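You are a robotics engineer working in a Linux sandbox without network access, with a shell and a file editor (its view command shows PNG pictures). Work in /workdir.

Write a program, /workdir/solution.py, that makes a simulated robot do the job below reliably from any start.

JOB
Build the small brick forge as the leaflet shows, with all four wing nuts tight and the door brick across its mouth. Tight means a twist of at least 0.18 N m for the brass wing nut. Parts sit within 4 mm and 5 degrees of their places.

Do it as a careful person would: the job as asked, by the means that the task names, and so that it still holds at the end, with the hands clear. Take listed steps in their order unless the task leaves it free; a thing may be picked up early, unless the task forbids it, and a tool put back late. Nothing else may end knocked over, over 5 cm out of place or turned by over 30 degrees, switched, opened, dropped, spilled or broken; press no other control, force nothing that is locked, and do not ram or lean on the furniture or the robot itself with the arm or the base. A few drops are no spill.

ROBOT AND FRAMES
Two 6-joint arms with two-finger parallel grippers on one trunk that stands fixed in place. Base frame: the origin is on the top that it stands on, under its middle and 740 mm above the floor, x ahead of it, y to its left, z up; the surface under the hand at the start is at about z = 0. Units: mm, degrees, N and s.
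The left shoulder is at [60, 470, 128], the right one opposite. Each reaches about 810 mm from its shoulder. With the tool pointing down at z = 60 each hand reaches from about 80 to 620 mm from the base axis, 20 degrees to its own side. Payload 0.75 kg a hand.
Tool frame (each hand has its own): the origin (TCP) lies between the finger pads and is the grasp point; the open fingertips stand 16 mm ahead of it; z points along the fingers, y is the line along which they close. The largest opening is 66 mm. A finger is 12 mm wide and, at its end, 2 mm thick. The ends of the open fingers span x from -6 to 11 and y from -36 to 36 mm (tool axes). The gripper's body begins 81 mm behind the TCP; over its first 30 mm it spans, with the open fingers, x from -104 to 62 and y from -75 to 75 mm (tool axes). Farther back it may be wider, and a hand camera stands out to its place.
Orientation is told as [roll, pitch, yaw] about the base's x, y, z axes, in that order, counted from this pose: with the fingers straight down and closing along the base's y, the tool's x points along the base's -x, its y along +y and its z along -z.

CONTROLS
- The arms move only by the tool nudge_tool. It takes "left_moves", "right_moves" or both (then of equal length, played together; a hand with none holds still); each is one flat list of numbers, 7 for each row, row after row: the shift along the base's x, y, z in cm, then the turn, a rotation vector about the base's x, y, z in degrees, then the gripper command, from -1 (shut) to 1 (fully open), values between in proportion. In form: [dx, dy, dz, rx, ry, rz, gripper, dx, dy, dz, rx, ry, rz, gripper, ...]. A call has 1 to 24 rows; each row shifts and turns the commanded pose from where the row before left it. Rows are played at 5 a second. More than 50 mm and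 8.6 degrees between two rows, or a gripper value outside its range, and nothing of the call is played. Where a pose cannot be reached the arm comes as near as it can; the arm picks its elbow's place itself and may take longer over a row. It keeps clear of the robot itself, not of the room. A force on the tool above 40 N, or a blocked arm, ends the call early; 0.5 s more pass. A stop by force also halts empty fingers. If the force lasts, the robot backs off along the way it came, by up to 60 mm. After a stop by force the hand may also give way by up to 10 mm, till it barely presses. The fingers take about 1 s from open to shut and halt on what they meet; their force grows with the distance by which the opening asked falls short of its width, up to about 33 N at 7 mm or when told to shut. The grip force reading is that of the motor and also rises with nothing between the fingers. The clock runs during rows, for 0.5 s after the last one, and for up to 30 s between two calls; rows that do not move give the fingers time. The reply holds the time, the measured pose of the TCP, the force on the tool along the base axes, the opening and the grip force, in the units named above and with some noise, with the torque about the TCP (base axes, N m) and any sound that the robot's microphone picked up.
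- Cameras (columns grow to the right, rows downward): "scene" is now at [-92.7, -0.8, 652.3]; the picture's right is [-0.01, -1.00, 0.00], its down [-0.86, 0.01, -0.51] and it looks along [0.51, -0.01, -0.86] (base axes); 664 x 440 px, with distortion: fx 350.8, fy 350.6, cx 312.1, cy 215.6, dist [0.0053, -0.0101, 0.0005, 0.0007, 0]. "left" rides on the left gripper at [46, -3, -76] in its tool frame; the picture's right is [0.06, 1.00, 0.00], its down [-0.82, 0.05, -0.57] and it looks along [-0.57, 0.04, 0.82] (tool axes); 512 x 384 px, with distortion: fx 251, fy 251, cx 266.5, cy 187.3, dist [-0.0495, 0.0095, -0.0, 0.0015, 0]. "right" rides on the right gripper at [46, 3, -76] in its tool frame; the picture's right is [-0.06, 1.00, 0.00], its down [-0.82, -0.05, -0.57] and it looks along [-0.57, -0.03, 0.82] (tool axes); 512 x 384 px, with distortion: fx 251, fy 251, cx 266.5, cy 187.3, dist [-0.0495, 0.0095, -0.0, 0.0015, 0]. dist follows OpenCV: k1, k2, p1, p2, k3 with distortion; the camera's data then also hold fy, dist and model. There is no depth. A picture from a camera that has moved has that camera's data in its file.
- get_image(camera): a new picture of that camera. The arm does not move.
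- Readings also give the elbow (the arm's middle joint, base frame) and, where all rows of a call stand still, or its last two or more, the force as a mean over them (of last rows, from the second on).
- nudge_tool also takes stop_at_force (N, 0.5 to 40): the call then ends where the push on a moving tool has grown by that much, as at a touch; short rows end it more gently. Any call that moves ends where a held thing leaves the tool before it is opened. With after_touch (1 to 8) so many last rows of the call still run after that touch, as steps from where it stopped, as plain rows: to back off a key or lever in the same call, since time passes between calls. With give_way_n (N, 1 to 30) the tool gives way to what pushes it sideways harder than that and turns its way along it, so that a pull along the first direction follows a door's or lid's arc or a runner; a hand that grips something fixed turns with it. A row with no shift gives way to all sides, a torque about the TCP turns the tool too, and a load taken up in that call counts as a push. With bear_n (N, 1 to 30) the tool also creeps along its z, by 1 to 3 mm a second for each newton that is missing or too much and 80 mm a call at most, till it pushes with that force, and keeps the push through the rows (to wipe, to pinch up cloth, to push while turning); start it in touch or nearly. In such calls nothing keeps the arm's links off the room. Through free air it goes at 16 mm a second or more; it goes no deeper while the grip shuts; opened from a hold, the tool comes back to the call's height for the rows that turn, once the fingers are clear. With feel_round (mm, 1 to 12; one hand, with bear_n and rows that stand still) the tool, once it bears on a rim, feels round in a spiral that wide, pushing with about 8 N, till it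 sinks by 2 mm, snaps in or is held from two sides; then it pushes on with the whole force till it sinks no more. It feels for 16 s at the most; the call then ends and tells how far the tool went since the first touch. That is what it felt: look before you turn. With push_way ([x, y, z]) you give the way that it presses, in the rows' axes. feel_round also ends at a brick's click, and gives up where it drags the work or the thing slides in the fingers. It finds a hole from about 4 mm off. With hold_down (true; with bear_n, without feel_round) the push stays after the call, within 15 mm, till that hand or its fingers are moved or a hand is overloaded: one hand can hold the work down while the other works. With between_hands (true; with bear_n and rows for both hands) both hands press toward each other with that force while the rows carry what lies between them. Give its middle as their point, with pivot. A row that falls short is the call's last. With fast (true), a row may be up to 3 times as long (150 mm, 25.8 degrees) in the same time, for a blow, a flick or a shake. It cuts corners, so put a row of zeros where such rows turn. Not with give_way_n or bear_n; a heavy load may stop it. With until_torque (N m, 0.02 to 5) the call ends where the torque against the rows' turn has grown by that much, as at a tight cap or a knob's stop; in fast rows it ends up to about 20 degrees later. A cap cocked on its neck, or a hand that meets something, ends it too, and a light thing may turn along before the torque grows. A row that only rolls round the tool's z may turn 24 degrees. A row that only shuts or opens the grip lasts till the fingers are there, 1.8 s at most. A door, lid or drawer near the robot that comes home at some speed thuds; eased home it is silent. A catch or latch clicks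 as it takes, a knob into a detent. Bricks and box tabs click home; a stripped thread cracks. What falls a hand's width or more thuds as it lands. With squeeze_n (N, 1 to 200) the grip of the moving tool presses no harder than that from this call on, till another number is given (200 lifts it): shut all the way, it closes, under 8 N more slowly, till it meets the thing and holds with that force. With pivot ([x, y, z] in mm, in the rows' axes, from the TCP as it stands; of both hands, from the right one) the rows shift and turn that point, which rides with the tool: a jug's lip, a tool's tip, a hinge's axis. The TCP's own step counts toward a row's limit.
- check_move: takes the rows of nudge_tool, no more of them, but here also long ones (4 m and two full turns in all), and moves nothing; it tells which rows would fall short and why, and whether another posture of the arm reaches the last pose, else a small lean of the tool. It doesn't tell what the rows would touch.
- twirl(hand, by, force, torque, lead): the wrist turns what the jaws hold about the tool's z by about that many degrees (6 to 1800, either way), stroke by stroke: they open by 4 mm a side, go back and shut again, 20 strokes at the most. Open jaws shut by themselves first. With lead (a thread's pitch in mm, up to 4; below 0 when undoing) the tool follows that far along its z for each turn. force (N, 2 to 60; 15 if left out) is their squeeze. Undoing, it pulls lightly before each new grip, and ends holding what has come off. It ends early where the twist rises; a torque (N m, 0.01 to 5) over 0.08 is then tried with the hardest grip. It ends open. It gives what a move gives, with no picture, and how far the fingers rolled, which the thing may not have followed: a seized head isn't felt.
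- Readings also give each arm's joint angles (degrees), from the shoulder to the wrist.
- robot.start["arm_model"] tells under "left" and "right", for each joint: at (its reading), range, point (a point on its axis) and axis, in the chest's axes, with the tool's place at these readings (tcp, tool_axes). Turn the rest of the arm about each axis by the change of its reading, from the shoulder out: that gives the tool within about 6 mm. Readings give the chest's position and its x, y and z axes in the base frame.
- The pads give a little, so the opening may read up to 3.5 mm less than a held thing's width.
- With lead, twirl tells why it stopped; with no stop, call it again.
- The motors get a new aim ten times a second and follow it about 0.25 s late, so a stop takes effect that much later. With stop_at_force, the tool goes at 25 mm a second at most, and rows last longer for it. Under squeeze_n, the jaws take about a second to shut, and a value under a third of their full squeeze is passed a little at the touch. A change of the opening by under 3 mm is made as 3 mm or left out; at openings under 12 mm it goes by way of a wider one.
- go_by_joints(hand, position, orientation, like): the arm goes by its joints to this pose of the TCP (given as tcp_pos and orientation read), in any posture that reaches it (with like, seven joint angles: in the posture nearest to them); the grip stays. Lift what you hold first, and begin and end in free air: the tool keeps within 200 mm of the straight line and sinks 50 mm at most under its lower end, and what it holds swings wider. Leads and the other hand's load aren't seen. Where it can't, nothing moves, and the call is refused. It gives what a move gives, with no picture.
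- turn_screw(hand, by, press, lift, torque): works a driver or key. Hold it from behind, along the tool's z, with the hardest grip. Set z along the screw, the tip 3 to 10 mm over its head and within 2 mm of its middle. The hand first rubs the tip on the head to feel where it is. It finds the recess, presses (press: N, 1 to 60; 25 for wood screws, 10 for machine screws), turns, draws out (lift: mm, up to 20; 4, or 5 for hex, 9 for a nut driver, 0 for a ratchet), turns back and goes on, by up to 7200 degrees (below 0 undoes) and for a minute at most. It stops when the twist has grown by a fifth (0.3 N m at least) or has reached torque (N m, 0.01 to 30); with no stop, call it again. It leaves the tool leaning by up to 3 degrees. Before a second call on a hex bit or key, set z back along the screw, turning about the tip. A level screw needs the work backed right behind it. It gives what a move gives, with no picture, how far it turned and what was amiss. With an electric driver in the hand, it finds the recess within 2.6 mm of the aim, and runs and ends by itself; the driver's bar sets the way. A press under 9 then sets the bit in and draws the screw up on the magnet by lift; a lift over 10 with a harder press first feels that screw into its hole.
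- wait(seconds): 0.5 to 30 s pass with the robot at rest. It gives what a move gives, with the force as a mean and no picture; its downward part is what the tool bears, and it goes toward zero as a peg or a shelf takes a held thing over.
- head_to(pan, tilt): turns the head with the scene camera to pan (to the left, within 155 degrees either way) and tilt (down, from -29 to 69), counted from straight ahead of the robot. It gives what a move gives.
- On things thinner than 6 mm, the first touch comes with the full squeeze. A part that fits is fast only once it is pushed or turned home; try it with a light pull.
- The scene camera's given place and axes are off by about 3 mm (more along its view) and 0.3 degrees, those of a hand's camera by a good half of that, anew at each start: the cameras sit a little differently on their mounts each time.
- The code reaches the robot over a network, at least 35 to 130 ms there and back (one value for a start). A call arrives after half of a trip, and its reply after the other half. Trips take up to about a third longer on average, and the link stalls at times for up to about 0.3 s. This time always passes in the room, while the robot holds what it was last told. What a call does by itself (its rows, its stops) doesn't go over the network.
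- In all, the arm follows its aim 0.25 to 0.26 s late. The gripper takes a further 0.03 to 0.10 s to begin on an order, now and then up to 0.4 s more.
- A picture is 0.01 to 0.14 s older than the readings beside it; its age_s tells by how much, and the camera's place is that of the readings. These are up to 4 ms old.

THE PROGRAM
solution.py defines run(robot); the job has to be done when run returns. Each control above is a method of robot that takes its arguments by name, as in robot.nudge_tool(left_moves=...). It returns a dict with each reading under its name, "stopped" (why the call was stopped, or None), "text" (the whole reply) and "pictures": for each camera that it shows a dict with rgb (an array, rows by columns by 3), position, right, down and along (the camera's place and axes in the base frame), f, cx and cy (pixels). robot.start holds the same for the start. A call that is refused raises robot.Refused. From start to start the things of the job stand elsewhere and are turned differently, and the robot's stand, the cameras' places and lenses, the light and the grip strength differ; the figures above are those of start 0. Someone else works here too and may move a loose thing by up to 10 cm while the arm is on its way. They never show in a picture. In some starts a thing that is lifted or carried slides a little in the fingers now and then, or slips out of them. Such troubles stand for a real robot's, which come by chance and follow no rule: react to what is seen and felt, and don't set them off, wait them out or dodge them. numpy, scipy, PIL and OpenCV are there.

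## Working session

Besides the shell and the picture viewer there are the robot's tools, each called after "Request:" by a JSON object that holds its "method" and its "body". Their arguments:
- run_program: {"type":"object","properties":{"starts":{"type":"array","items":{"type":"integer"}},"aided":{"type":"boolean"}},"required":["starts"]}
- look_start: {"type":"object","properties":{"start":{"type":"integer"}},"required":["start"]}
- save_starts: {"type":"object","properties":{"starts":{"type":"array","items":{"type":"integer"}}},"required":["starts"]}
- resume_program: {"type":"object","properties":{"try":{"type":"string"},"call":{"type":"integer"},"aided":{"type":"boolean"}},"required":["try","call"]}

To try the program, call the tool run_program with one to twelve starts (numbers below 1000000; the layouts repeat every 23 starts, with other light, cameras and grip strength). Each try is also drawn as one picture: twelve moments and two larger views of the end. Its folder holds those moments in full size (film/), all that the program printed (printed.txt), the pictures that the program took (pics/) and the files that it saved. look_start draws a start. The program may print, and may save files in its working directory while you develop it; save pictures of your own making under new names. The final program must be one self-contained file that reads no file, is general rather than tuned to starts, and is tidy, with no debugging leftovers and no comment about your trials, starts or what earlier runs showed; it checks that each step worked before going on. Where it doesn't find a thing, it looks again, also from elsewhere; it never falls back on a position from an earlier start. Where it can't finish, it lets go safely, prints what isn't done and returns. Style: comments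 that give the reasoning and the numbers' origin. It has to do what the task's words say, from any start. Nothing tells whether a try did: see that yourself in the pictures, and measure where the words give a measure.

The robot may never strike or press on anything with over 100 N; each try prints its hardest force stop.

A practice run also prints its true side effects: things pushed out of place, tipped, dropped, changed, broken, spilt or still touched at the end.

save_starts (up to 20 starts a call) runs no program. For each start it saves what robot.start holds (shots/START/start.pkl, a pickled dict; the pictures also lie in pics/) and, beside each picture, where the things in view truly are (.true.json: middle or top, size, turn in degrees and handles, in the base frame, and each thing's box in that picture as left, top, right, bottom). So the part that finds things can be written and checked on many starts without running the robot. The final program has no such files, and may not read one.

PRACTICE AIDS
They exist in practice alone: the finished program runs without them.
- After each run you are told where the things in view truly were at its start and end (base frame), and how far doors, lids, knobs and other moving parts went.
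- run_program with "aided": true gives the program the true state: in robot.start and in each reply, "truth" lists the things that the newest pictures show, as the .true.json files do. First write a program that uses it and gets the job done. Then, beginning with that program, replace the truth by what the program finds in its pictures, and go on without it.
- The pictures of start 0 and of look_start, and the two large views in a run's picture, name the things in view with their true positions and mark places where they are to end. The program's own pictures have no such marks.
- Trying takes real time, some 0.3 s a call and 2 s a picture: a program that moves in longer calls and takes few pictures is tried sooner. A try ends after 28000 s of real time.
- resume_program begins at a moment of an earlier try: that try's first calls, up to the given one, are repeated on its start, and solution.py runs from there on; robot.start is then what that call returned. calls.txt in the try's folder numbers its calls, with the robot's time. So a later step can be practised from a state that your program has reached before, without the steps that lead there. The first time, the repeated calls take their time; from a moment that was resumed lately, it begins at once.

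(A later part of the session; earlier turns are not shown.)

```bash
cd /workdir; cat src/40_arm.py
```

```text
# ---------------------------------------------------------------------------
# An arm: its chain, its errors, its bulk, and moving it in spite of the joints' friction.
# Joint angles are in degrees and turn the same way for both arms.
# ---------------------------------------------------------------------------

# Link sizes as arm_model gives them.
UPPER_ARM, FOREARM, HAND = np.array([59.55, 0, 300.0]), 300.0, 199.7
# The joints' ranges less some room for corrections. The elbow is straight at 11.2 degrees; the
# wrist stays bent one way, so that each pose has one posture and no path meets a singularity.
LOW = np.array([-150, -95, 19, -165, 18, -168.0])
HIGH = np.array([150, 67, 168, 165, 122, 168.0])
# A joint stops within about this of where its friction should stop it.
SCATTER = np.array([0.06, 0.18, 0.12, 0.06, 0.07, 0.07])
OPEN = 66.0
UNTURNED = np.diag([-1.0, 1, -1])  # the tool's axes at orientation [0, 0, 0]
# The two edges of a finger that outline it for the hand's camera, from its pad, in the tool's axes.
FINGER_EDGES = (((-0.06, -0.75, 16.27), (-28.12, 6.71, -65.53)), ((7.1, 2.65, 20.24), (17.44, 24.49, -31.09)))


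def chain(q):
    """The tool's pose from the shoulder, and each joint's axis and a point on it."""
    a = np.asarray(q) * DEG
    turret = rot(Z * a[0])
    elbow = turret @ rot(Y * a[1]) @ UPPER_ARM
    forearm = turret @ rot(Y * (a[1] + a[2] - math.pi / 2))
    wrist = elbow + FOREARM * forearm[:, 0]
    fork = forearm @ rot(X * a[3]) @ rot(Y * a[4])
    tool = pose(wrist + HAND * fork[:, 0], fork @ rot(X * a[5]) @ rot(Y * math.pi / 2))
    axes = np.array([Z, turret[:, 1], turret[:, 1], forearm[:, 0], fork[:, 1], fork[:, 0]])
    return tool, axes, np.array([0 * Z, 0 * Z, elbow, wrist, wrist, wrist])


def aim_for(q, ways=0):
    """The aims that just move the joints on from q in these ways (1, -1, or 0 to rest). Weight pulls
    a joint off its aim, and friction holds it within a band; at the shoulder both grow with the reach."""
    out = norm(chain(q)[2][3, :2]) / 500
    return q + [0, -1.1 * out, -0.45, 0, 0, 0] + ways * np.array([0.17, 0.35 + 0.45 * out, 0.42, 0.15, 0.24, 0.2])


def solve_chain(T):
    """The angles that bring the tool to a pose given from the shoulder; a straight arm if it is too far."""
    wrist = T[:3, 3] - HAND * T[:3, 2]
    upper, crook = norm(UPPER_ARM), math.atan2(UPPER_ARM[0], UPPER_ARM[2])
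    bend = math.acos(min(1, max(-1, (wrist @ wrist - upper ** 2 - FOREARM ** 2) / (2 * upper * FOREARM))))
    swing = math.atan2(wrist[1], wrist[0])
    lean = (math.atan2(math.hypot(wrist[0], wrist[1]), wrist[2]) - crook
            - math.atan2(FOREARM * math.sin(bend), upper + FOREARM * math.cos(bend)))
    M = (rot(Z * swing) @ rot(Y * (lean + bend + crook - math.pi / 2))).T @ T[:3, :3] @ rot(-Y * math.pi / 2)
    return np.array([swing, lean, bend + crook, math.atan2(M[1, 0], -M[2, 0]),
                     math.acos(min(1, max(-1, M[0, 0]))), math.atan2(M[0, 1], M[0, 2])]) / DEG


@functools.lru_cache(None)
def gripper(width):
    """The fingers, rail, camera, bracket and motor in the tool's frame, measured on pictures of a hand."""
    solids = [box((-32, 32), (-76, 76), (-112, -81), 9), box((32, 63), (-20, 20), (-110, -76), 9),
              box((-112, -32), (-29, 29), (-150, -101), 12), box((-36, 36), (-46, 46), (-190, -112), 15)]
    for s in (1, -1):
        def ring(x, y, z):
            return [(a * x, s * (width / 2 + b), z) for a, b in ((-1, y[0]), (1, y[0]), (1, y[1]), (-1, y[1]))]
        solids += [Solid(ring(6, (0, 2.5), 16), ring(30, (3, 26), -52)), Solid(ring(30, (3, 26), -52), ring(30, (3, 36), -81), 9)]
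    return Shape(solids)


def finger_outlines(width):
    """Convex clouds, in the tool's frame, that cover what the hand's camera sees of the fingers."""
    blade = [(6.7, -0.7, 16.8), (-4.5, -0.7, 16), (6.7, 2.5, 16.8), (12.5, 4, -31), (13.5, 27, -33), (-30, 5, -54), (-30, 40, -60)]
    knuckle = [(x, y, z) for x, z in ((17, -40), (28, -48), (28, -60), (18, -62)) for y in (4, 19)]
    root = [(x, y, z) for x, z in ((19, -58), (-30, -54), (-30, -72), (19, -70)) for y in (4.5, 28)]
    return [(np.array(cloud) + Y * width / 2) * [1, s, 1] for cloud in (blade, knuckle, root) for s in (1, -1)]


def find_mount(picture, mount, width, random):
    """Where a hand's camera truly sits, from the outline of its own fingers, and how much of that outline fits."""
    sides = [(np.array(edge) + Y * width / 2) * [1, s, 1] for edge in FINGER_EDGES for s in (1, -1)]
    edges = types.SimpleNamespace(points=np.vstack([a + np.linspace(0.05, 0.85, 20)[:, None] * (b - a) for a, b in sides]),
                                  tangents=np.repeat([unit(b - a) for a, b in sides], 20, axis=0))
    for mm, blur in ((2.2, 6), (0.8, 3), (0.4, 1.5)):
        mounts = twisted_many(mount, random.normal(size=(2000, 6)) * [mm, mm, mm, 0, 0, 0])
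        pixels, normals, _ = picture.outline(edges, np.linalg.inv(mounts), slice(None))
        mount = mounts[picture.edge_support(pixels, normals, blur).mean(1).argmax()]
    for reach in (3, 2, 1.5):
        pixels, normals, Q = picture.outline(edges, inv(mount), slice(None))
        offsets, strengths = picture.find_edges(pixels, normals, reach)
        weights = np.clip((strengths - 0.15) / 0.4, 0, 1) / (1 + (offsets / (0.25 * reach)) ** 2) ** 2
        A = -np.einsum("ni,nij->nj", normals, picture.slopes(Q)) @ mount[:3, :3].T
        mount = pose(np.linalg.solve(A.T @ (A * weights[:, None]) + np.eye(3), A.T @ (weights * offsets))) @ mount
    return mount, np.sort((weights > 0.2).reshape(4, -1).mean(1))[1]


class Trouble(Exception):
    """A step did not come off as planned."""


class Arm:
    ERRORS = 18  # joint offsets, the shoulder's twist, and a twist of the tool that fades as the arm moves on

    def __init__(self, robot, side):
        self.robot, self.side = robot, side
        self.shoulder = np.array([60.0, 470.0 if side == "left" else -470.0, 128.0])
        self.offsets, self.mounting, self.drift = np.zeros(6), np.zeros(6), np.zeros(6)
        self.at = None  # where these errors lie in the world's state
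        self.read(robot.start)
        self.forget_aim()
        self.opening = OPEN
        self.load = None

    def forget_aim(self):
        """Rows only shift the robot's commanded pose, which is never told. It is guessed, as joint angles."""
        self.aim, self.aim_spread = aim_for(self.q), np.diag((4 * SCATTER) ** 2)

    def read(self, reply):
        R = Rotation.from_euler("xyz", reply[self.side + "_orientation"], degrees=True).as_matrix()
        self.told = pose(reply[self.side + "_tcp_pos"], R @ UNTURNED)
        self.q = solve_chain(pose(-self.shoulder) @ self.told)
        self.width = reply[self.side + "_width"]
        self.reply = reply

    def root(self):
        return twisted(pose(self.shoulder), self.mounting)

    def tool_at(self, q):
        """Where the tool truly is when the joints read q."""
        return twisted(self.root() @ chain(q + self.offsets)[0], self.drift)

    @property
    def T(self):
        return self.tool_at(self.q)

    def angles_for(self, T):
        return solve_chain(inv(self.root()) @ twisted(T, -self.drift)) - self.offsets

    def reach(self, T):
        """The readings at which the tool is truly at T, or None where it cannot get there."""
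        q = self.angles_for(T)
        return q if (q > LOW).all() and (q < HIGH).all() and q[2] + self.offsets[2] > LOW[2] - 4 else None

    def joint_twists(self, q):
        """The tool's twist about the origin for one degree of each joint."""
        _, axes, points = chain(q + self.offsets)
        root = self.root()
        axes = axes @ root[:3, :3].T
        return np.vstack([np.cross(move(root, points), axes).T, axes.T]) * DEG

    def slopes(self, size):
        J = np.zeros((6, size))
        J[:, self.at] = np.hstack([self.joint_twists(self.q), lever(self.shoulder), lever(self.T[:3, 3])])
        return J

    def correct(self, step):
        self.offsets, self.mounting, self.drift = np.split(np.r_[self.offsets, self.mounting, self.drift] + step, 3)

    def balls(self, q):
        """The middles of balls of 45 mm radius that cover the upper arm, forearm and wrist."""
        tool, _, points = chain(q)
        elbow, wrist = points[2], points[3]
        return self.shoulder + np.vstack([np.linspace(0.4 * elbow, elbow, 4), np.linspace(elbow, wrist, 8)[1:],
                                          wrist + 45 * tool[:3, 2]])

    def call(self, name, **arguments):
        reply = getattr(self.robot, name)(**arguments)
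        self.read(reply)
        return reply

    def play(self, aims, pace=40.0, rests=1, **options):
        """Takes the joints' aim through a list of angles, at most pace mm a row. Returns why it stopped early."""
        rows, here = [], self.aim
        for aim in aims:
            far, angle = np.max([gap(chain(here + (aim - here) * s)[0], chain(here + (aim - here) * (s + 0.1))[0])
                                 for s in (0, 0.45, 0.9)], 0) * 10
            rolling = np.abs(aim - here)[:5].max() < 1e-6
            count = max(1, math.ceil(far / pace), math.ceil(angle / (20 if rolling else min(7.8, pace / 3))))
            poses = [chain(q)[0] for q in np.linspace(here, aim, count + 1)]
            rows += [twist_between(a, b) / [10, 10, 10, DEG, DEG, DEG] for a, b in zip(poses, poses[1:])]
            here = aim
        # Each row is carried out with an error of about 0.5 mm, which stays in the commanded pose.
        wander = np.linalg.inv(lever(-self.tool_at(here)[:3, 3]) @ self.joint_twists(np.maximum(here, LOW - 3)))
        self.aim, self.aim_spread = here, self.aim_spread + len(rows) * wander @ spread(0.5, 0.06) @ wander.T
        rows += [np.zeros(6)] * rests
        for first in range(0, len(rows), 24):
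            moves = [float(v) for row in rows[first:first + 24] for v in (*row, 2 * self.opening / OPEN - 1)]
            reply = self.call("nudge_tool", **{self.side + "_moves": moves}, **options)
            if reply["stopped"] or "out of reach" in reply["text"]:
                self.forget_aim()  # the robot goes on from about where the arm is
                return reply["stopped"] or "out of reach"
        return None

    def follow(self, path, pace=40.0, free=True):
        """Leads the joints along a list of angles, each with its aim ahead by its friction."""
        aims, ways = [], np.zeros(6)
        for last, q in zip([self.q, *path], path):
            before, ways = ways, np.clip((q - last) / 0.04, -1, 1)
            if pace < 20 and np.abs(aim_for(q, ways) - aim_for(q, before)).max() > 0.2:
                aims.append(aim_for(last, ways))
            aims.append(aim_for(q, ways))
        stopped = self.play(aims, pace)
        if stopped:
            raise Trouble(f"the {self.side} arm was stopped: {stopped}")
        if free:
            self.learn_aim(self.q - last, ways, len(path) == 1)

    def learn_aim(self, step, ways, single):
        """A joint that has moved has its aim at the edge of its band; one that stuck has it inside."""
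        moved = (np.abs(step) > 0.12) & (single | (step * ways > 0))
        inside = np.clip(self.aim, aim_for(self.q, -0.7), aim_for(self.q, 0.7))
        stuck = ~moved & (np.abs(ways) == 1) & single
        off = np.where(moved, aim_for(self.q, np.sign(step)), inside) - self.aim
        H, S = np.eye(6)[moved | stuck], self.aim_spread
        gain = S @ H.T @ np.linalg.inv(H @ (S + np.diag(0.5 * SCATTER ** 2)) @ H.T)
        self.aim, self.aim_spread = self.aim + gain @ H @ off, S - gain @ H @ S + np.diag(0.3 * SCATTER ** 2)

    def miss(self, goal, point):
        """The twist from the tool to a goal, told at a point of the tool's frame."""
        return twist_between(self.T @ pose(point), goal @ pose(point))

    def settle(self, goal, slack, point=(0, 0, 0), tries=8):
        """Brings the tool to a pose. slack is the miss that is just allowed at the point, for each
        part of a twist (mm, degrees). Returns the miss as a multiple of the slack."""
        weights = 1 / (np.asarray(slack, float) * [1, 1, 1, DEG, DEG, DEG])
        for attempt in range(tries + 1):
            miss = weights * self.miss(goal, point)
            if np.abs(miss).max() < 1 or attempt == tries:
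                return np.abs(miss).max()
            J = weights[:, None] * lever(-move(self.T, point)) @ self.joint_twists(self.q)
            # Each joint that is moved adds its own scatter, so only those are moved that earn it.
            best, step = np.inf, None
            for chosen in itertools.islice(itertools.product((False, True), repeat=6), 1, None):
                chosen = np.array(chosen)
                part = np.linalg.lstsq(J[:, chosen], miss, rcond=None)[0]
                cost = ((miss - J[:, chosen] @ part) ** 2).sum() + ((J * SCATTER)[:, chosen] ** 2).sum() + (part ** 2).sum() / 50
                if cost < best:
                    best, step = cost, np.zeros(6)
                    step[chosen] = part
            self.follow([self.q + step])

    def line(self, goal, step=12.0):
        """The angles along a straight line from the tool to a pose."""
        here = self.T
        twist = twist_between(here, goal)
        count = max(1, math.ceil(max(norm(twist[:3]), 200 * norm(twist[3:])) / step))
        return [self.angles_for(twisted(here, twist * (i + 1) / count)) for i in range(count)]

    def dipped(self, q, depth):
        """The angles after the tool has sunk by a depth with the shoulder's pitch alone. The other
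        joints then stay held by their friction, so this short move adds no sideways scatter."""
        twist = lever(-self.tool_at(q)[:3, 3]) @ self.joint_twists(q)[:, 1]
        return q - np.eye(6)[1] * depth / twist[2]

    def dip(self, depth, pace=9.0, free=False):
        self.follow([self.dipped(self.q, depth)], pace, free)

    def roll(self, angle, **options):
        """Turns the last joint alone to an angle. Returns why it stopped early."""
        return self.play([np.r_[self.aim[:5], angle]], **options)

    def set_aim(self, aim):
        """Goes to an aim that is told outright, which clears what the rows' errors have added up to."""
        T = pose(self.shoulder) @ chain(aim)[0]
        mirror = [-1, 1, 1, -1, 1, -1] if self.side == "left" else 1
        try:
            stopped = self.call("go_by_joints", hand=self.side, position=T[:3, 3].tolist(), like=np.insert(aim * mirror, 2, 0).tolist(),
                                orientation=Rotation.from_matrix(T[:3, :3] @ UNTURNED).as_euler("xyz", degrees=True).tolist())["stopped"]
            self.forget_aim()
            self.aim = self.aim if stopped else aim
        except self.robot.Refused:
            stopped = self.play([np.r_[aim[:5], self.aim[5]], aim])
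        if stopped:
            raise Trouble(f"the {self.side} arm was stopped: {stopped}")

    @property
    def twist(self):
        """The torque (N m) with which the hand turns something clockwise."""
        return -self.told[:3, 2] @ self.reply[self.side + "_wrist_torque"]

    def set_opening(self, width):
        self.opening = min(OPEN, max(0.0, width))
        self.play([], rests=2)
```

```bash
cd /workdir; cat src/70_job.py
```

```text
# ---------------------------------------------------------------------------
# The job: finding the parts, taking them, and putting them in place.
# ---------------------------------------------------------------------------

# How a part may sit in the fingers, in the tool's axes: the pads fix it across, but not along them.
IN_HAND = spread((1.5, 0.7, 1.5), (1.0, 2.5, 1.0))
CARRIED = spread((1.0, 0.1, 1.0), (0.3, 1.5, 0.3))
SLID = spread((7, 1.5, 6), (3, 14, 3))


class Job:
    def __init__(self, robot):
        self.robot = robot
        self.world = World(robot)
        self.plan = Planner(self.world)
        self.done = {}  # the part that was built in at each step

    # ----- Moving about -----

    def travel(self, arm, T, opening=None):
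        """Takes a hand through free air to a pose, after the other one has made way."""
        goal = arm.reach(T)
        if goal is None:
            raise Trouble(f"the {arm.side} arm does not reach that far")
        if opening is not None:
            arm.opening = opening
        arm.follow(self.plan.path(arm, goal, arm.width if arm.load else max(arm.width, arm.opening)), 30 if arm.load else 42)

    def park(self, arm):
        side = np.sign(arm.shoulder[1])
        T = grip_at((230, 540 * side, 270), 180 + 25 * side, 0, 0)
        if gap(arm.T, T)[0] > 40:
            self.travel(arm, T)

    def make_way(self, arm):
        for other in self.world.arms:
            if other is not arm:
                self.park(other)

    def rise(self, arm, height):
        """Straight up by a height, or as much of it as the arm can."""
        heights = [h for h in np.linspace(height, 0, 9) if arm.reach(raised(arm.T, h)) is not None]
        if heights and heights[0] > 0:
            arm.follow(arm.line(raised(arm.T, heights[0])), 14)

    # ----- Finding things -----

    def missing(self):
        return [kind for kind in KINDS if len(self.world.known(kind)) < kind.count]

    def look(self, arm):
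        """A picture from a hand. What it holds may have slid, and is then sought more widely."""
        world, load = self.world, arm.load
        if load:
            world.loosen(load, CARRIED)
        picture = world.look(arm.side)
        if load and picture.supports.get(load, 0) < 0.55:
            world.loosen(load, SLID)
            picture.supports.update(world.fit(picture, [load]))
        for thing in world.known():
            if thing.doubts > (0 if thing.merit < 0.75 else 1) and thing.parent is None and thing is not world.base:
                self.refind(picture, thing)
        if NUT in self.missing():
            world.spot_nuts(picture)
        return picture

    def refind(self, picture, thing):
        """Forgets a thing and looks for it near where it was: someone may have moved it by 10 cm."""
        near = thing.T[:3, 3]
        self.world.lose(thing)
        return self.world.detect(picture, [thing.kind], near, 120 + thing.shape.radius, usual=False)

    def survey(self):
        """Three pictures from the head, with the arms out of the way. Clear finds go first, so that
        they can account for their pixels before the doubtful ones are weighed."""
        world, pictures = self.world, []
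        for arm in world.arms:
            self.park(arm)
        for pan in (28, -28, 0):
            self.robot.head_to(pan=pan, tilt=55)
            pictures.insert(0, world.look("scene"))
            for thing in world.known():
                if thing.doubts > 0 and thing.parent is None and (thing is not world.base or not self.done):
                    world.lose(thing)
        for kinds, least, usual in (([BASE, LEAFLET], 0.5, True), (KINDS, 0.75, True), (KINDS, 0.75, True), (KINDS, 0.62, False)):
            for picture in pictures:
                world.recall(picture)
                world.detect(picture, [kind for kind in kinds if kind is not NUT], usual=usual, least=least)
        for picture in pictures:
            world.recall(picture)
            world.spot_nuts(picture)

    def view(self, arm, point, height):
        """Shows a hand's camera a point on the table from about a height."""
        outward = yaw_of(pose(R=np.c_[unit((point - arm.shoulder) * [1, 1, 0]), Y, Z]))
        for rise, lean, aside in itertools.product((0, 50), (0, -15, 15, -30, 30), (150, -150, 90, -90, 30, -30)):
            T = grip_at(point, outward + aside, lean, 0)
            camera = T @ self.world.eyes[arm.side].local
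            # The fingers hide the lower half of the picture, so the point is put above its middle.
            sight = unit(camera[:3, 2] - 0.3 * camera[:3, 1])
            T = pose(point + sight * (height + rise + 76) / sight[2] - camera[:3, 3]) @ T
            q = arm.reach(T)
            if q is not None and self.plan.strain(q) < 1 and self.plan.room(arm, q, OPEN, self.plan.obstacles(), 35) >= 35:
                self.make_way(arm)
                self.travel(arm, T, OPEN)
                return self.look(arm)
        return None

    def calibrate(self):
        """Each hand looks at its side of the table, which tells its errors before it comes near anything."""
        for arm in self.world.arms:
            side = np.sign(arm.shoulder[1])
            for x, y in ((280, 330), (420, 200), (260, 110)):
                picture = self.view(arm, np.array([x, side * y, 0.0]), 215)
                if picture:
                    self.world.detect(picture, [kind for kind in self.missing() if kind is not NUT], least=0.7)

    def seek(self, kind):
        """Looks for a missing part: from the head, then with the hands over the whole table."""
        def found():
            return any(not thing.built_in for thing in self.world.known(kind))
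        self.survey()
        places = [np.array([x, y, 0.0]) for x in (120, 330, 540) for y in range(-600, 601, 200)]
        # What the head cannot see lies behind other things, most of all behind the forge.
        places.sort(key=lambda p: norm(p - self.world.base.T[:3, 3] - 170 * X) if self.world.known(BASE) else 0)
        for point in places:
            if found():
                return
            for arm in sorted(self.world.arms, key=lambda arm: norm(arm.shoulder - point)):
                picture = self.view(arm, point, 170)
                if picture:
                    if kind is not NUT:
                        self.world.detect(picture, [kind], usual=False)
                    break
        if not found():
            raise Trouble(f"no loose {kind.name} is to be seen")

    # ----- Taking and placing -----

    def inspect(self, thing):
        """Has a hand look closely at a part of which only the place is known."""
        spot = thing.T[:3, 3] * [1, 1, 0]
        for arm in sorted(self.world.arms, key=lambda arm: norm(arm.shoulder - spot)):
            picture = self.view(arm, spot, 60) or self.view(arm, spot, 140)
            if picture:
                self.world.lose(thing)
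                if self.world.detect(picture, [thing.kind], spot, 40, usual=False):
                    return
                self.world.spot_nuts(picture)
                raise Trouble(f"the {thing.kind.name} is not where it was seen")
        self.world.lose(thing)
        raise Trouble(f"no hand gets to see the {thing.kind.name}")

    def verify(self, arm, thing, planned):
        """Looks at a part that is about to be taken, which has to be near where the plan had it."""
        self.world.loosen(thing, spread(1, 1) * ON_TABLE ** 2)
        picture = self.look(arm)
        if thing.local is not None and picture.supports.get(thing, 0) < 0.5:
            self.refind(picture, thing)
        if thing.local is None or max(gap(planned, thing.T)) > 14:
            raise Trouble(f"the {thing.kind.name} is not where it was")

    def pick(self, thing, stop):
        arm, grip, world = stop.arm, stop.grip, self.world
        self.make_way(arm)
        planned = thing.T
        hover = next(T for h in (HOVER, HOVER - 15, 20) for T in [raised(stop.tool, h)] if arm.reach(T) is not None or h == 20)
        self.travel(arm, hover, stop.opening)
        self.verify(arm, thing, planned)
        if thing.kind in (NUT, STRAP, DOOR):  # small or thin: worth a closer look
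            arm.follow(arm.line(raised(thing.T @ grip.tool, 22)), 14)
            self.verify(arm, thing, planned)
        if not self.plan.take_hold(arm, thing.kind, thing.T, grip, self.plan.obstacles(thing)):
            raise Trouble(f"no room for this grip on the {thing.kind.name}")
        tool = thing.T @ grip.tool
        fine = thing.kind in (NUT, STRAP)
        clear = 10 if fine else 30
        arm.follow(arm.line(raised(tool, clear)), 14)
        arm.settle(raised(tool, clear), (1.5, 1.5, 4, 1.5, 1.5, 1.5), tries=3)
        arm.follow(arm.line(raised(tool, 2)), 10, free=False)
        if arm.miss(tool, (0, 0, 0))[2] < -10:
            raise Trouble(f"the fingers met something over the {thing.kind.name}")
        if arm.settle(tool, (0.9, 0.9, 0.8, 1, 1, 1) if fine else (1.5, 1.5, 1.5, 1, 1, 1), (0, 0, 12), tries=5) > 3:
            raise Trouble(f"the fingers do not get down round the {thing.kind.name}")
        held = inv(arm.T) @ thing.T
        arm.set_opening(0)
        if not -4.5 < arm.width - grip.width < 2.5:
            world.loosen(thing, spread(8, 10) * ON_TABLE ** 2)
            raise Trouble(f"the fingers closed to {arm.width:.1f} mm on the {thing.kind.name}")
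        # The pads centre the part and square it up; along them it stays where it was.
        shift = twist_between(inv(grip.tool), held) * [1, 0, 1, 0, 1, 0]
        world.set(thing, arm.T @ twisted(inv(grip.tool), shift), IN_HAND, arm)
        arm.load = thing
        self.rise(arm, 30)
        self.check_load(arm)

    def check_load(self, arm):
        """Looks at what a hand holds, and returns the picture."""
        if arm.width < 4:
            raise Trouble(f"the {arm.load.kind.name} has left the fingers")
        picture = self.look(arm)
        if picture.supports.get(arm.load, 0) < 0.4:
            raise Trouble(f"the {arm.load.kind.name} does not show in the fingers")
        return picture

    def place(self, goal, stop):
        """Brings the part in a hand to a goal and lets go."""
        arm, world, plan = stop.arm, self.world, self.plan
        thing, kind = arm.load, arm.load.kind
        frame = Node(local=np.eye(4)) if not goal.final else world.known(SOCKET)[0] if kind is BURNER else world.base
        local = inv(frame.T) @ goal.T

        def tool(height):
            return raised(frame.T @ local, height) @ inv(thing.local)

        self.travel(arm, plan.entry(kind, goal, tool(0)))
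        if goal.final:
            self.check_load(arm)
            grip = stop.grip._replace(tool=inv(thing.local))
            stop = plan.set_in(arm, kind, goal._replace(T=frame.T @ local), grip, plan.obstacles(thing), 1.0)
            if stop is None:
                raise Trouble(f"the {kind.name} sits badly in the fingers")
            self.thread_in(arm, tool, goal.gate)
        arm.follow(arm.line(tool(stop.drop + 2)), 9, free=not goal.final)
        if kind in (SHORT, SOCKET, DOOR) and goal.final:  # no rod guides these
            self.look(arm)
            arm.settle(tool(stop.drop + 2), (0.9, 0.9, 2, 1.5, 1.5, 1), tries=3)
        arm.follow([arm.dipped(arm.q, arm.miss(tool(stop.drop - 1), (0, 0, 0))[2] * -1)], 9, free=False)
        if arm.miss(tool(stop.drop), (0, 0, 0))[2] < -6:
            raise Trouble(f"the {kind.name} does not go down")
        self.let_go(arm, stop.opening, frame.T @ local)
        self.rise(arm, 45)

    def thread_in(self, arm, tool, gate):
        """Lines a part up just over its rods or its gap, and lowers it the first few mm."""
        thing = arm.load
        foot = move(thing.local, Z * thing.shape.low[2])
        snug = {SHORT: 0.8, SOCKET: 0.6, DOOR: 1.0}.get(thing.kind, 0.45)
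        slack = (snug, snug, 1.5, 0.7, 0.7, snug * (8 if thing.kind in (NUT, BURNER) else 0.8))
        for attempt in range(10):
            def ready():
                return arm.tool_at(arm.dipped(arm.angles_for(tool(gate)), -4))
            arm.follow(arm.line(ready()), 10)
            self.check_load(arm)
            arm.settle(ready(), slack, foot)
            arm.follow([arm.dipped(arm.q, 11 - arm.miss(ready(), foot)[2])], 6, free=False)
            if arm.miss(tool(gate), foot)[2] > 2.5:
                return
            self.check_load(arm)
            arm.follow([arm.dipped(arm.q, -5)], 6, free=False)
        raise Trouble(f"the {thing.kind.name} does not go in")

    def let_go(self, arm, opening, T):
        """Opens the fingers; the part is then expected at T."""
        thing = arm.load
        arm.set_opening(opening)
        arm.load = None
        self.world.set(thing, T, spread((2, 2, 1), (0.5, 0.5, 2)))

    # ----- The steps -----

    def carry(self, thing, goal):
        """One pick and place on the way to a goal. Returns whether the part is now there."""
        way = self.plan.route(thing, goal)
        if way is None:
            raise Trouble(f"no way to bring the {thing.kind.name} to its place")
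        _, pick, end, place = way
        base = self.world.base
        local = inv(base.T) @ end.T
        self.pick(thing, pick)
        self.place(end._replace(T=base.T @ local) if end.final else end, place)
        if end.final:
            self.world.set(thing, thing.T, spread((2, 2, 2), (0.5, 0.5, 2)), base)
        if not end.final:
            thing.sketchy = thing.kind is NUT
            return False
        picture = self.look(pick.arm)
        far, angle = gap(thing.local, local)
        if picture.supports.get(thing, 0) < 0.45 or far > 3 or angle > 3.5:
            raise Trouble(f"the {thing.kind.name} sits {far:.1f} mm and {angle:.1f} degrees off")
        thing.built_in = True
        return True

    def step(self, number):
        kind, place = STEPS[number]
        for _ in range(12):
            try:
                loose = [thing for thing in self.world.known(kind) if not thing.built_in]
                if not loose:
                    self.seek(kind)
                    continue
                goal = forge_goal(kind, self.world.base.T @ place)
                thing = min(loose, key=lambda t: norm(t.T[:2, 3] - goal.T[:2, 3]))
                if thing.sketchy:
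                    self.inspect(thing)
                elif self.carry(thing, goal):
                    self.done[number] = thing
                    return
            except Trouble as trouble:
                self.recover(trouble)
        raise Trouble(f"gave up on the {kind.name}")

    def recover(self, trouble):
        for arm in self.world.arms:
            if arm.load:
                raise RuntimeError(trouble)
            if arm.T[2, 3] < 80:
                arm.set_opening(max(arm.opening, 45))
                self.rise(arm, 50)

    def build(self):
        self.survey()
        self.calibrate()
        for number in range(len(STEPS)):
            self.step(number)
```

```bash
cd /workdir; cat src/50_world.py
```

```text
# ---------------------------------------------------------------------------
# What is where. One Kalman filter holds the poses of all things together with the errors of the
# cameras and arms, so every picture of a known thing also calibrates the arm that took it.
# ---------------------------------------------------------------------------

# The head's post, which leans back, and the feet of the two arms.
FIXTURES = Shape([cone(6, 0, (0, 20), (55, 55), 20), shifted(cone(5, 0, (10, 560), (30, 30)), turn(Y, -13), 20)]
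                 + [s for y in (470, -470) for s in (cone(60, y, (0, 20), (112, 112), 20), cone(60, y, (20, 150), (80, 75), 20),
                                                     box((-160, 0), (y - 60, y + 60), (0, 90), 20))])
ARM_DRIFT, HEAD_DRIFT = spread(0.5, 0.1), spread(0.5, 0.05)
ON_TABLE = np.array([1, 1, 0.03, 0.03, 0.03, 1])  # a thing that lies on something is unsure only along it


def on_table(P):
    return (P[..., 0] > -60) & (P[..., 0] < 730) & (np.abs(P[..., 1]) < 690)


class Node:
    """A thing or a camera. Its pose is kept in the frame of what carries it: the table, the base or an arm."""

    def __init__(self, kind=None, local=None, parent=None):
        self.kind, self.local, self.parent = kind, local, parent
        self.shape = kind and kind.shape
        self.at = None
        self.unsure = False  # has to be searched for before its edges can be followed
        self.doubts = 0  # pictures in a row that should have shown it and did not
        self.sketchy = False  # only its place is known, not how it lies
        self.built_in = False
        self.merit = 0.0  # how well it fitted when it was found

    @property
    def T(self):
        return self.local if self.parent is None else self.parent.T @ self.local

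    def slopes(self, size):
        """How the pose, as a twist about the origin, changes with the world's state."""
        J = np.zeros((6, size)) if self.parent is None else self.parent.slopes(size)
        J[:, self.at] = lever(self.T[:3, 3], np.eye(3) if self.parent is None else self.parent.T[:3, :3])
        return J

    def correct(self, step):
        if self.local is not None:
            self.local = twisted(self.local, step)


class World:
    def __init__(self, robot):
        self.robot = robot
        self.random = np.random.default_rng(0)
        self.arms = [Arm(robot, side) for side in ("left", "right")]
        self.head = Node(local=np.eye(4))
        self.eyes = {"scene": Node(local=np.eye(4), parent=self.head)}
        self.eyes.update({arm.side: Node(parent=arm) for arm in self.arms})
        self.last_view = {}
        self.things = [Node(kind) for kind in KINDS for _ in range(kind.count)]
        self.base = self.things[0]
        self.rack = []  # where straps were seen on their rack, which stays behind
        self.nodes = [*self.arms, self.head, *self.eyes.values(), *self.things]
        self.size = 0
        for node in self.nodes:
            node.at = slice(self.size, self.size + getattr(node, "ERRORS", 6))
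            self.size = node.at.stop
        self.P = np.zeros((self.size, self.size))
        self.reset(self.eyes["scene"], spread((3, 3, 4), 0.3))
        for arm in self.arms:
            joints = np.diag(np.square([1.5, 0.8, 0.8, 3.0, 1.5, 2.5]))
            self.reset(arm, block_diag(joints, spread(3, (0.35, 0.35, 0)), ARM_DRIFT))
            picture = Picture(robot.start["pictures"][arm.side])
            told = inv(arm.told) @ picture.told
            mount, fit = find_mount(picture, told, arm.width, self.random)
            self.eyes[arm.side].local = mount if fit > 0.5 else told
            self.reset(self.eyes[arm.side], spread(0.4 if fit > 0.5 else 2, 0.18))

    def reset(self, node, covariance):
        self.P[node.at], self.P[:, node.at] = 0, 0
        self.P[node.at, node.at] = covariance

    def set(self, thing, T, covariance, parent=None):
        """Starts a thing afresh at a pose, which is unsure by a covariance in its parent's axes."""
        thing.parent, thing.local = parent, T if parent is None else inv(parent.T) @ T
        thing.unsure, thing.sketchy, thing.doubts = True, False, 0
        self.reset(thing, covariance)

    def set_down(self, thing, T, mm, degrees, parent=None):
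        self.set(thing, T, spread(mm, degrees) * ON_TABLE ** 2, parent)

    def loosen(self, thing, covariance):
        """Allows for a thing having moved a little."""
        self.P[thing.at, thing.at] += covariance
        thing.unsure = True

    def lose(self, thing):
        thing.local, thing.parent, thing.built_in = None, None, False

    def known(self, kind=None):
        return [t for t in self.things if t.local is not None and kind in (None, t.kind)]

    def correct(self, step):
        for node in self.nodes:
            node.correct(step[node.at])

    def take(self, camera):
        """A new picture, with the robot masked out and the colours sorted."""
        picture = Picture(self.robot.get_image(camera=camera)["pictures"][camera])
        picture.eye = eye = self.eyes[camera]
        far, angle = gap(self.last_view.get(camera, np.eye(4)), picture.told)
        self.last_view[camera] = picture.told
        if camera == "scene":
            self.recall(picture)
        else:
            # What the arm's model leaves unexplained holds for about a hand's length of travel.
            arm, kept = eye.parent, math.exp(-(far + 3 * angle) / 200)
            arm.drift = arm.drift * kept
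            at = slice(arm.at.stop - 6, arm.at.stop)
            self.P[at] *= kept
            self.P[:, at] *= kept
            self.P[at, at] += (1 - kept ** 2) * ARM_DRIFT
        into = inv(eye.T)
        for arm in self.arms:
            if arm is eye.parent:
                for cloud in finger_outlines(arm.width):
                    picture.paint(picture.robot, move(inv(eye.local), cloud), 4)
                continue
            hull = 44 * unit(np.array(list(itertools.product((1, 0, -1), repeat=3))))
            bodies = [ball + hull for ball in arm.balls(arm.q)] + [move(arm.T, s.corners) for s in gripper(OPEN).solids]
            for corners in bodies:
                if move(into, corners)[:, 2].min() > 20:
                    picture.paint(picture.robot, move(into, corners), 3)
        grid = np.mgrid[4:picture.width:12, 4:picture.height:12].reshape(2, -1).T.astype(float)
        table = self.on_plane(picture, grid, 0)
        bare = on_table(table) & picture.clear(grid)
        picture.sort_colours(grid[bare & (picture.pick(self.covered(picture), grid) == 0)])
        return picture

    def recall(self, picture):
        """Puts the head where it was for one of its pictures."""
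        self.head.local = picture.told
        self.reset(self.head, HEAD_DRIFT)

    def on_plane(self, picture, pixels, z):
        T = picture.eye.T
        rays = picture.rays(pixels) @ T[:3, :3].T
        return T[:3, 3] + rays * ((z - T[2, 3]) / np.minimum(rays[:, 2], -1e-3))[:, None]

    def covered(self, picture):
        """A mask of the pixels that known things account for."""
        mask, into = np.zeros_like(picture.robot), inv(picture.eye.T)
        for shape, T in [(FIXTURES, np.eye(4))] + [(t.shape, t.T) for t in self.known()]:
            for solid in shape.solids:
                Q = move(into @ T, solid.corners)
                if Q[:, 2].min() > 5:
                    picture.paint(mask, Q, 1)
        return mask

    def showing(self, picture, placed):
        """For each (shape, pose), the edge points that the picture should show, thinned to about 3 px apart."""
        camera, found = picture.eye.T, []
        for shape, T in placed:
            rows = np.flatnonzero(shape.facing(move(inv(T), camera[:3, 3])))
            Q = move(inv(camera) @ T, shape.points[rows])
            pixels = picture.project(Q)
            good = picture.clear(pixels) & (Q[:, 2] > 20)
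            _, firsts = np.unique(pixels[good] // 3 @ [1, 1000], return_index=True)
            found.append(rows[good][np.sort(firsts)])
        points = np.vstack([move(T, shape.points[rows]) for (shape, T), rows in zip(placed, found)])
        hidden = np.zeros(len(points), bool)
        sight = unit(points - camera[:3, 3])
        for shape, T in [(FIXTURES, np.eye(4))] + [(t.shape, t.T) for t in self.known()] + placed[:len(placed) == 1]:
            middle = move(T, shape.middle) - camera[:3, 3]
            near = np.flatnonzero((middle @ middle - (sight @ middle) ** 2 < shape.radius ** 2) & ~hidden)
            eye, local = move(inv(T), camera[:3, 3]), move(inv(T), points[near])
            for solid in shape.solids if len(near) else ():
                hidden[near] |= solid.hides(eye, local, 0.7)
        return [rows[~h] for rows, h in zip(found, np.split(hidden, np.cumsum([len(rows) for rows in found])))]

    def support(self, picture, shape, T, rows):
        """The share of these edge points at which the picture has an edge."""
        pixels, normals, _ = picture.outline(shape, inv(picture.eye.T) @ T, rows)
        offsets, strengths = picture.find_edges(pixels, normals, 1.5)
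        return float(((np.abs(offsets) < 1.1) & (strengths > 0.2)).mean())

    def score(self, picture, kind, poses, rows, blur):
        """How well a kind of thing fits the picture at each of many poses: by its edges, and a little by its colour."""
        poses = inv(picture.eye.T) @ poses
        pixels, normals, _ = picture.outline(kind.shape, poses, rows)
        eyes = -np.einsum("nji,nj->ni", poses[:, :3, :3], poses[:, :3, 3])
        shown = kind.shape.facing(eyes, rows) & picture.clear(pixels)
        edges = (picture.edge_support(pixels, normals, blur) * shown).sum(1) / (shown.sum(1) + 0.1 * len(rows))
        return edges + 0.4 * self.tint(picture, kind, poses)

    def tint(self, picture, kind, poses, alone=False):
        """The share of a thing's core that has its colour, for poses in the camera's frame.
        For a thing that lies alone, that colour counts against it where it runs on past the ends."""
        def share(points):
            pixels = picture.project(move_many(poses, points))
            clear = picture.clear(pixels)
            return (picture.pick(picture.colours[kind.colour], pixels) * clear).sum(-1) / (clear.sum(-1) + 0.5)
        return share(kind.core) - (0.8 * share(kind.beyond) if alone else 0)

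    def search(self, picture, placed, centre, covariance, pixels, count):
        """The twist about a centre, drawn from a covariance, that best lays some (kind, pose, rows) on the
        picture. Rounds of guesses close in on it while the edges are sharpened from a blur of so many pixels."""
        root = np.linalg.cholesky(covariance + 1e-12 * np.eye(6))
        total = sum(len(rows) for _, _, rows in placed)
        placed = [(kind, T, rows[::math.ceil(total / (70 + 20 * len(placed)))]) for kind, T, rows in placed]
        guesses = np.vstack([np.zeros(6), self.random.normal(size=(count, 6))])
        for blur in [b for b in (10, 6, 6, 3, 3) if b <= max(3, 0.7 * pixels)] + [1.5, 1.5]:
            moves = twisted_many(pose(centre), guesses @ root.T) @ pose(-centre)
            scores = sum(len(rows) * self.score(picture, kind, moves @ T, rows, blur) for kind, T, rows in placed)
            scores = scores / sum(len(rows) for _, _, rows in placed) - 0.003 * (guesses ** 2).sum(1)
            best = guesses[np.argsort(-scores)[:max(8, count // 60)]]
            jitter = self.random.multivariate_normal(np.zeros(6), 0.4 * np.cov(best.T) + 1e-4 * np.eye(6), max(60, count // 4))
            guesses = np.vstack([best, best[self.random.integers(0, len(best), len(jitter))] + jitter])
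        return root @ best[0]

    def fit(self, picture, things):
        """Corrects the state from the edges of these things. Returns the support of each that was in view."""
        eye = picture.eye
        rows = dict(zip(things, self.showing(picture, [(t.shape, t.T) for t in things]))) if things else {}
        things = sorted((t for t in things if len(rows[t]) >= 12), key=lambda t: -len(rows[t]))
        if not things:
            return {}
        total = np.zeros(self.size)
        # How unsure the best seen thing is against the camera tells whether a search has to come first.
        lead = things[0]
        centre = move(lead.T, lead.shape.points[rows[lead]].mean(0))
        J = lever(-centre) @ (lead.slopes(self.size) - eye.slopes(self.size))
        S = J @ self.P @ J.T + spread(0.01, 0.001)
        unsure = math.sqrt(np.trace(S[:3, :3]) + np.trace(S[3:, 3:]) * lead.shape.radius ** 2 / 3)
        pixels = unsure * picture.f[0] / norm(centre - eye.T[:3, 3])
        if pixels > 2.5:
            placed = [(t.kind, t.T, rows[t]) for t in things[:8]]
            total = self.P @ J.T @ np.linalg.solve(S, self.search(picture, placed, centre, S, pixels, 2500 if pixels > 8 else 600))
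            self.correct(total)
        supports = {}
        for reach in (4, 3, 2, None, 2, 1.5):
            if reach in (4, None):
                rows = dict(zip(things, self.showing(picture, [(t.shape, t.T) for t in things])))
                things = [t for t in things if len(rows[t]) >= 12]
            if reach is None:  # things that do not fit are not where they were thought to be
                supports = {t: self.support(picture, t.shape, t.T, rows[t]) for t in things}
                things = [t for t in things if supports[t] > 0.45]
            if not things:
                self.correct(-total)
                return supports
            if reach:
                H, g = self.weigh_edges(picture, things, rows, reach)
                gain = np.eye(self.size) + self.P @ H
                step = np.linalg.solve(gain, self.P @ g - total)
                self.correct(step)
                total = total + step
        self.P = np.linalg.solve(gain, self.P)
        self.P = (self.P + self.P.T) / 2
        for thing in things:
            thing.unsure = False
        return supports

    def weigh_edges(self, picture, things, rows, reach):
        """The normal equations that the edges found within reach pixels give for the state."""
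        camera, of_eye = picture.eye.T, picture.eye.slopes(self.size)
        H, g = np.zeros((self.size, self.size)), np.zeros(self.size)
        for thing in things:
            pixels, normals, Q = picture.outline(thing.shape, inv(camera) @ thing.T, rows[thing])
            offsets, strengths = picture.find_edges(pixels, normals, reach)
            weights = np.clip((strengths - 0.15) / 0.5, 0, 1) / (1 + (offsets / (0.25 * reach)) ** 2) ** 2 / 0.5 ** 2
            points = move(camera, Q)
            centre = points.mean(0)
            pull = np.einsum("ni,nij->nj", normals, picture.slopes(Q)) @ camera[:3, :3].T
            A = np.c_[pull, np.cross(points - centre, pull)]
            own = A.T @ (A * weights[:, None])
            # Shading shifts all edges of a thing alike, by about 0.25 px, however many there are.
            shift = 0.25 * Q[:, 2].mean() / picture.f[0]
            damp = np.linalg.inv(np.eye(6) + own @ spread(shift, shift / thing.shape.radius / DEG))
            J = lever(-centre) @ (thing.slopes(self.size) - of_eye)
            H += J.T @ damp @ own @ J
            g += J.T @ damp @ A.T @ (weights * offsets)
        return H, g

    def look(self, camera):
        """Takes a picture and learns from all known things in it. The picture keeps their supports."""
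        picture = self.take(camera)
        here = picture.eye.T[:3, 3]
        # The edges of a thing under 14 px in radius blur into one another; paper and wood are not measured exactly.
        things = [t for t in self.known() if t.kind not in (LEAFLET, HOLDER) and not t.sketchy
                  and t.shape.radius * picture.f[0] / norm(t.T[:3, 3] - here) > 14]
        unsure = [t for t in things if t.unsure]
        picture.supports = self.fit(picture, [t for t in things if not t.unsure])
        for thing in sorted(unsure, key=lambda t: -t.shape.radius):
            picture.supports.update(self.fit(picture, [thing]))
        for thing, support in picture.supports.items():
            thing.doubts = 0 if support > 0.45 else thing.doubts + 1
        return picture

    def candidates(self, picture, kind, rest, free, near, radius):
        """Places where a thing of this kind may lie in this way, each with its merit."""
        v, u = np.nonzero((picture.colours[kind.colour] > 0.6) & free)
        if len(u) < 4:
            return []
        middle = move(rest, kind.core.mean(0))
        spots = self.on_plane(picture, np.c_[u, v][self.random.integers(0, len(u), min(30000, 30 * len(u)))], middle[2])
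        spots = spots[(norm(spots[:, :2] - near[:2], axis=1) < radius) & on_table(spots)][:10000]
        twists = np.c_[spots - middle, np.zeros((len(spots), 2)), self.random.uniform(-math.pi, math.pi, len(spots))]
        if not len(spots):
            return []
        if kind is LEAFLET:  # it faces the robot
            twists[:, 5] /= 12
        twists[:, :2] += self.random.normal(size=(len(spots), 2)) * (0.3 * kind.shape.radius if kind is NUT else 1)
        poses = twisted_many(pose(middle), twists) @ pose(-middle) @ rest
        into = inv(picture.eye.T)
        poses = poses[np.argsort(-self.tint(picture, kind, into @ poses, True))[:2500]]
        rows = np.arange(len(kind.shape.points))
        rows = np.sort(self.random.permutation(rows)[:110])
        size = kind.shape.radius * picture.f[0] / np.median(norm(spots - picture.eye.T[:3, 3], axis=1))
        poses = poses[np.argsort(-self.score(picture, kind, poses, rows, 6 if size > 60 else 3))]
        found = []
        while len(poses) and len(found) < 2 * kind.count + 3:
            T, centre = poses[0], move(poses[0], kind.shape.middle)
            apart = np.abs(move(poses[0], kind.shape.corners[:6]) - move_many(poses, kind.shape.corners[:6])).max((1, 2))
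            poses = poses[(apart > 0.5 * kind.shape.radius) & ((kind is BASE) | (kind is NUT) | (norm(poses[:, :3, 3] - T[:3, 3], axis=1) > 20))]
            wide = spread(2 + 0.06 * kind.shape.radius, 12 if kind is NUT else 5) * np.array([1, 1, 0, 0, 0, 1])
            twist = self.search(picture, [(kind, T, np.arange(len(kind.shape.points)))], centre, wide, 0.12 * size, 240)
            T = twisted(pose(centre), twist) @ pose(-centre) @ T
            found.append((self.merit(picture, kind, T, free), kind, T))
        return found

    def merit(self, picture, kind, T, free):
        """About 0.9 for a thing that is there and in full view, and under 0.5 for a chance fit."""
        rows = self.showing(picture, [(kind.shape, T)])[0]
        seen = inv(picture.eye.T) @ T
        bare = picture.pick(free, picture.project(move(seen, kind.core))).mean()
        if len(rows) < 12 or bare < 0.45 or not on_table(T[:3, 3]):
            return 0.0
        pixels, normals, _ = picture.outline(kind.shape, seen, rows)
        edges = (self.support(picture, kind.shape, T, rows) + (picture.edge_support(pixels, normals, 1.5) > 0.25).mean()) / 2
        return edges + 0.4 * (self.tint(picture, kind, seen, True) - 1) + 0.3 * (bare - 1)

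    def detect(self, picture, kinds, near=(300, 0), radius=800, usual=True, least=0.6):
        """Looks for the missing things of these kinds within a radius of a place, and returns those found."""
        free = (self.covered(picture) | picture.robot) == 0
        options = [option for kind in kinds if len(self.known(kind)) < kind.count
                   for rest in kind.rests[:1 if usual else None]
                   for option in self.candidates(picture, kind, rest, free, np.array(near), radius)]
        found = []
        for merit, kind, T in sorted(options, key=lambda option: -option[0]):
            missing = [t for t in self.things if t.kind is kind and t.local is None]
            taken = any(t.shape.distance(move(inv(t.T) @ T, kind.core)).min() < -0.5 for t in self.known())
            if merit > least and missing and not taken:
                missing[0].merit = merit
                self.set_down(missing[0], T, 3, 4)
                found.append(missing[0])
                if kind is STRAP and T[2, 3] > 10:
                    self.rack = self.rack[-1:] + [T]
        for thing in found:
            if thing.kind not in (LEAFLET, HOLDER):
                self.fit(picture, [thing])
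        return found

    def spot_nuts(self, picture):
        """From afar a wing nut is just a speck of brass; how it lies is left to a closer look."""
        brass = (picture.colours["brass"] > 0.7) & ((self.covered(picture) | picture.robot) == 0)
        _, labels = cv2.connectedComponents(cv2.dilate(brass.astype(np.uint8), np.ones((3, 3))))
        specks = [np.argwhere((labels == i) & brass)[:, ::-1] for i in range(1, labels.max() + 1)]
        for pixels in sorted(specks, key=lambda s: -len(s)):
            spot = self.on_plane(picture, pixels.mean(0, keepdims=True), 6)[0]
            area = len(pixels) * (norm(spot - picture.eye.T[:3, 3]) / picture.f[0]) ** 2  # 150 to 400 mm2 for a whole nut
            missing = [t for t in self.things if t.kind is NUT and t.local is None]
            if (missing and 50 < area < 1200 and on_table(spot)
                    and all(norm(t.T[:2, 3] - spot[:2]) > 25 for t in self.known(NUT))):
                self.set_down(missing[0], flat(*spot[:2], 0, 0), 5, 5)
                missing[0].sketchy = True
```

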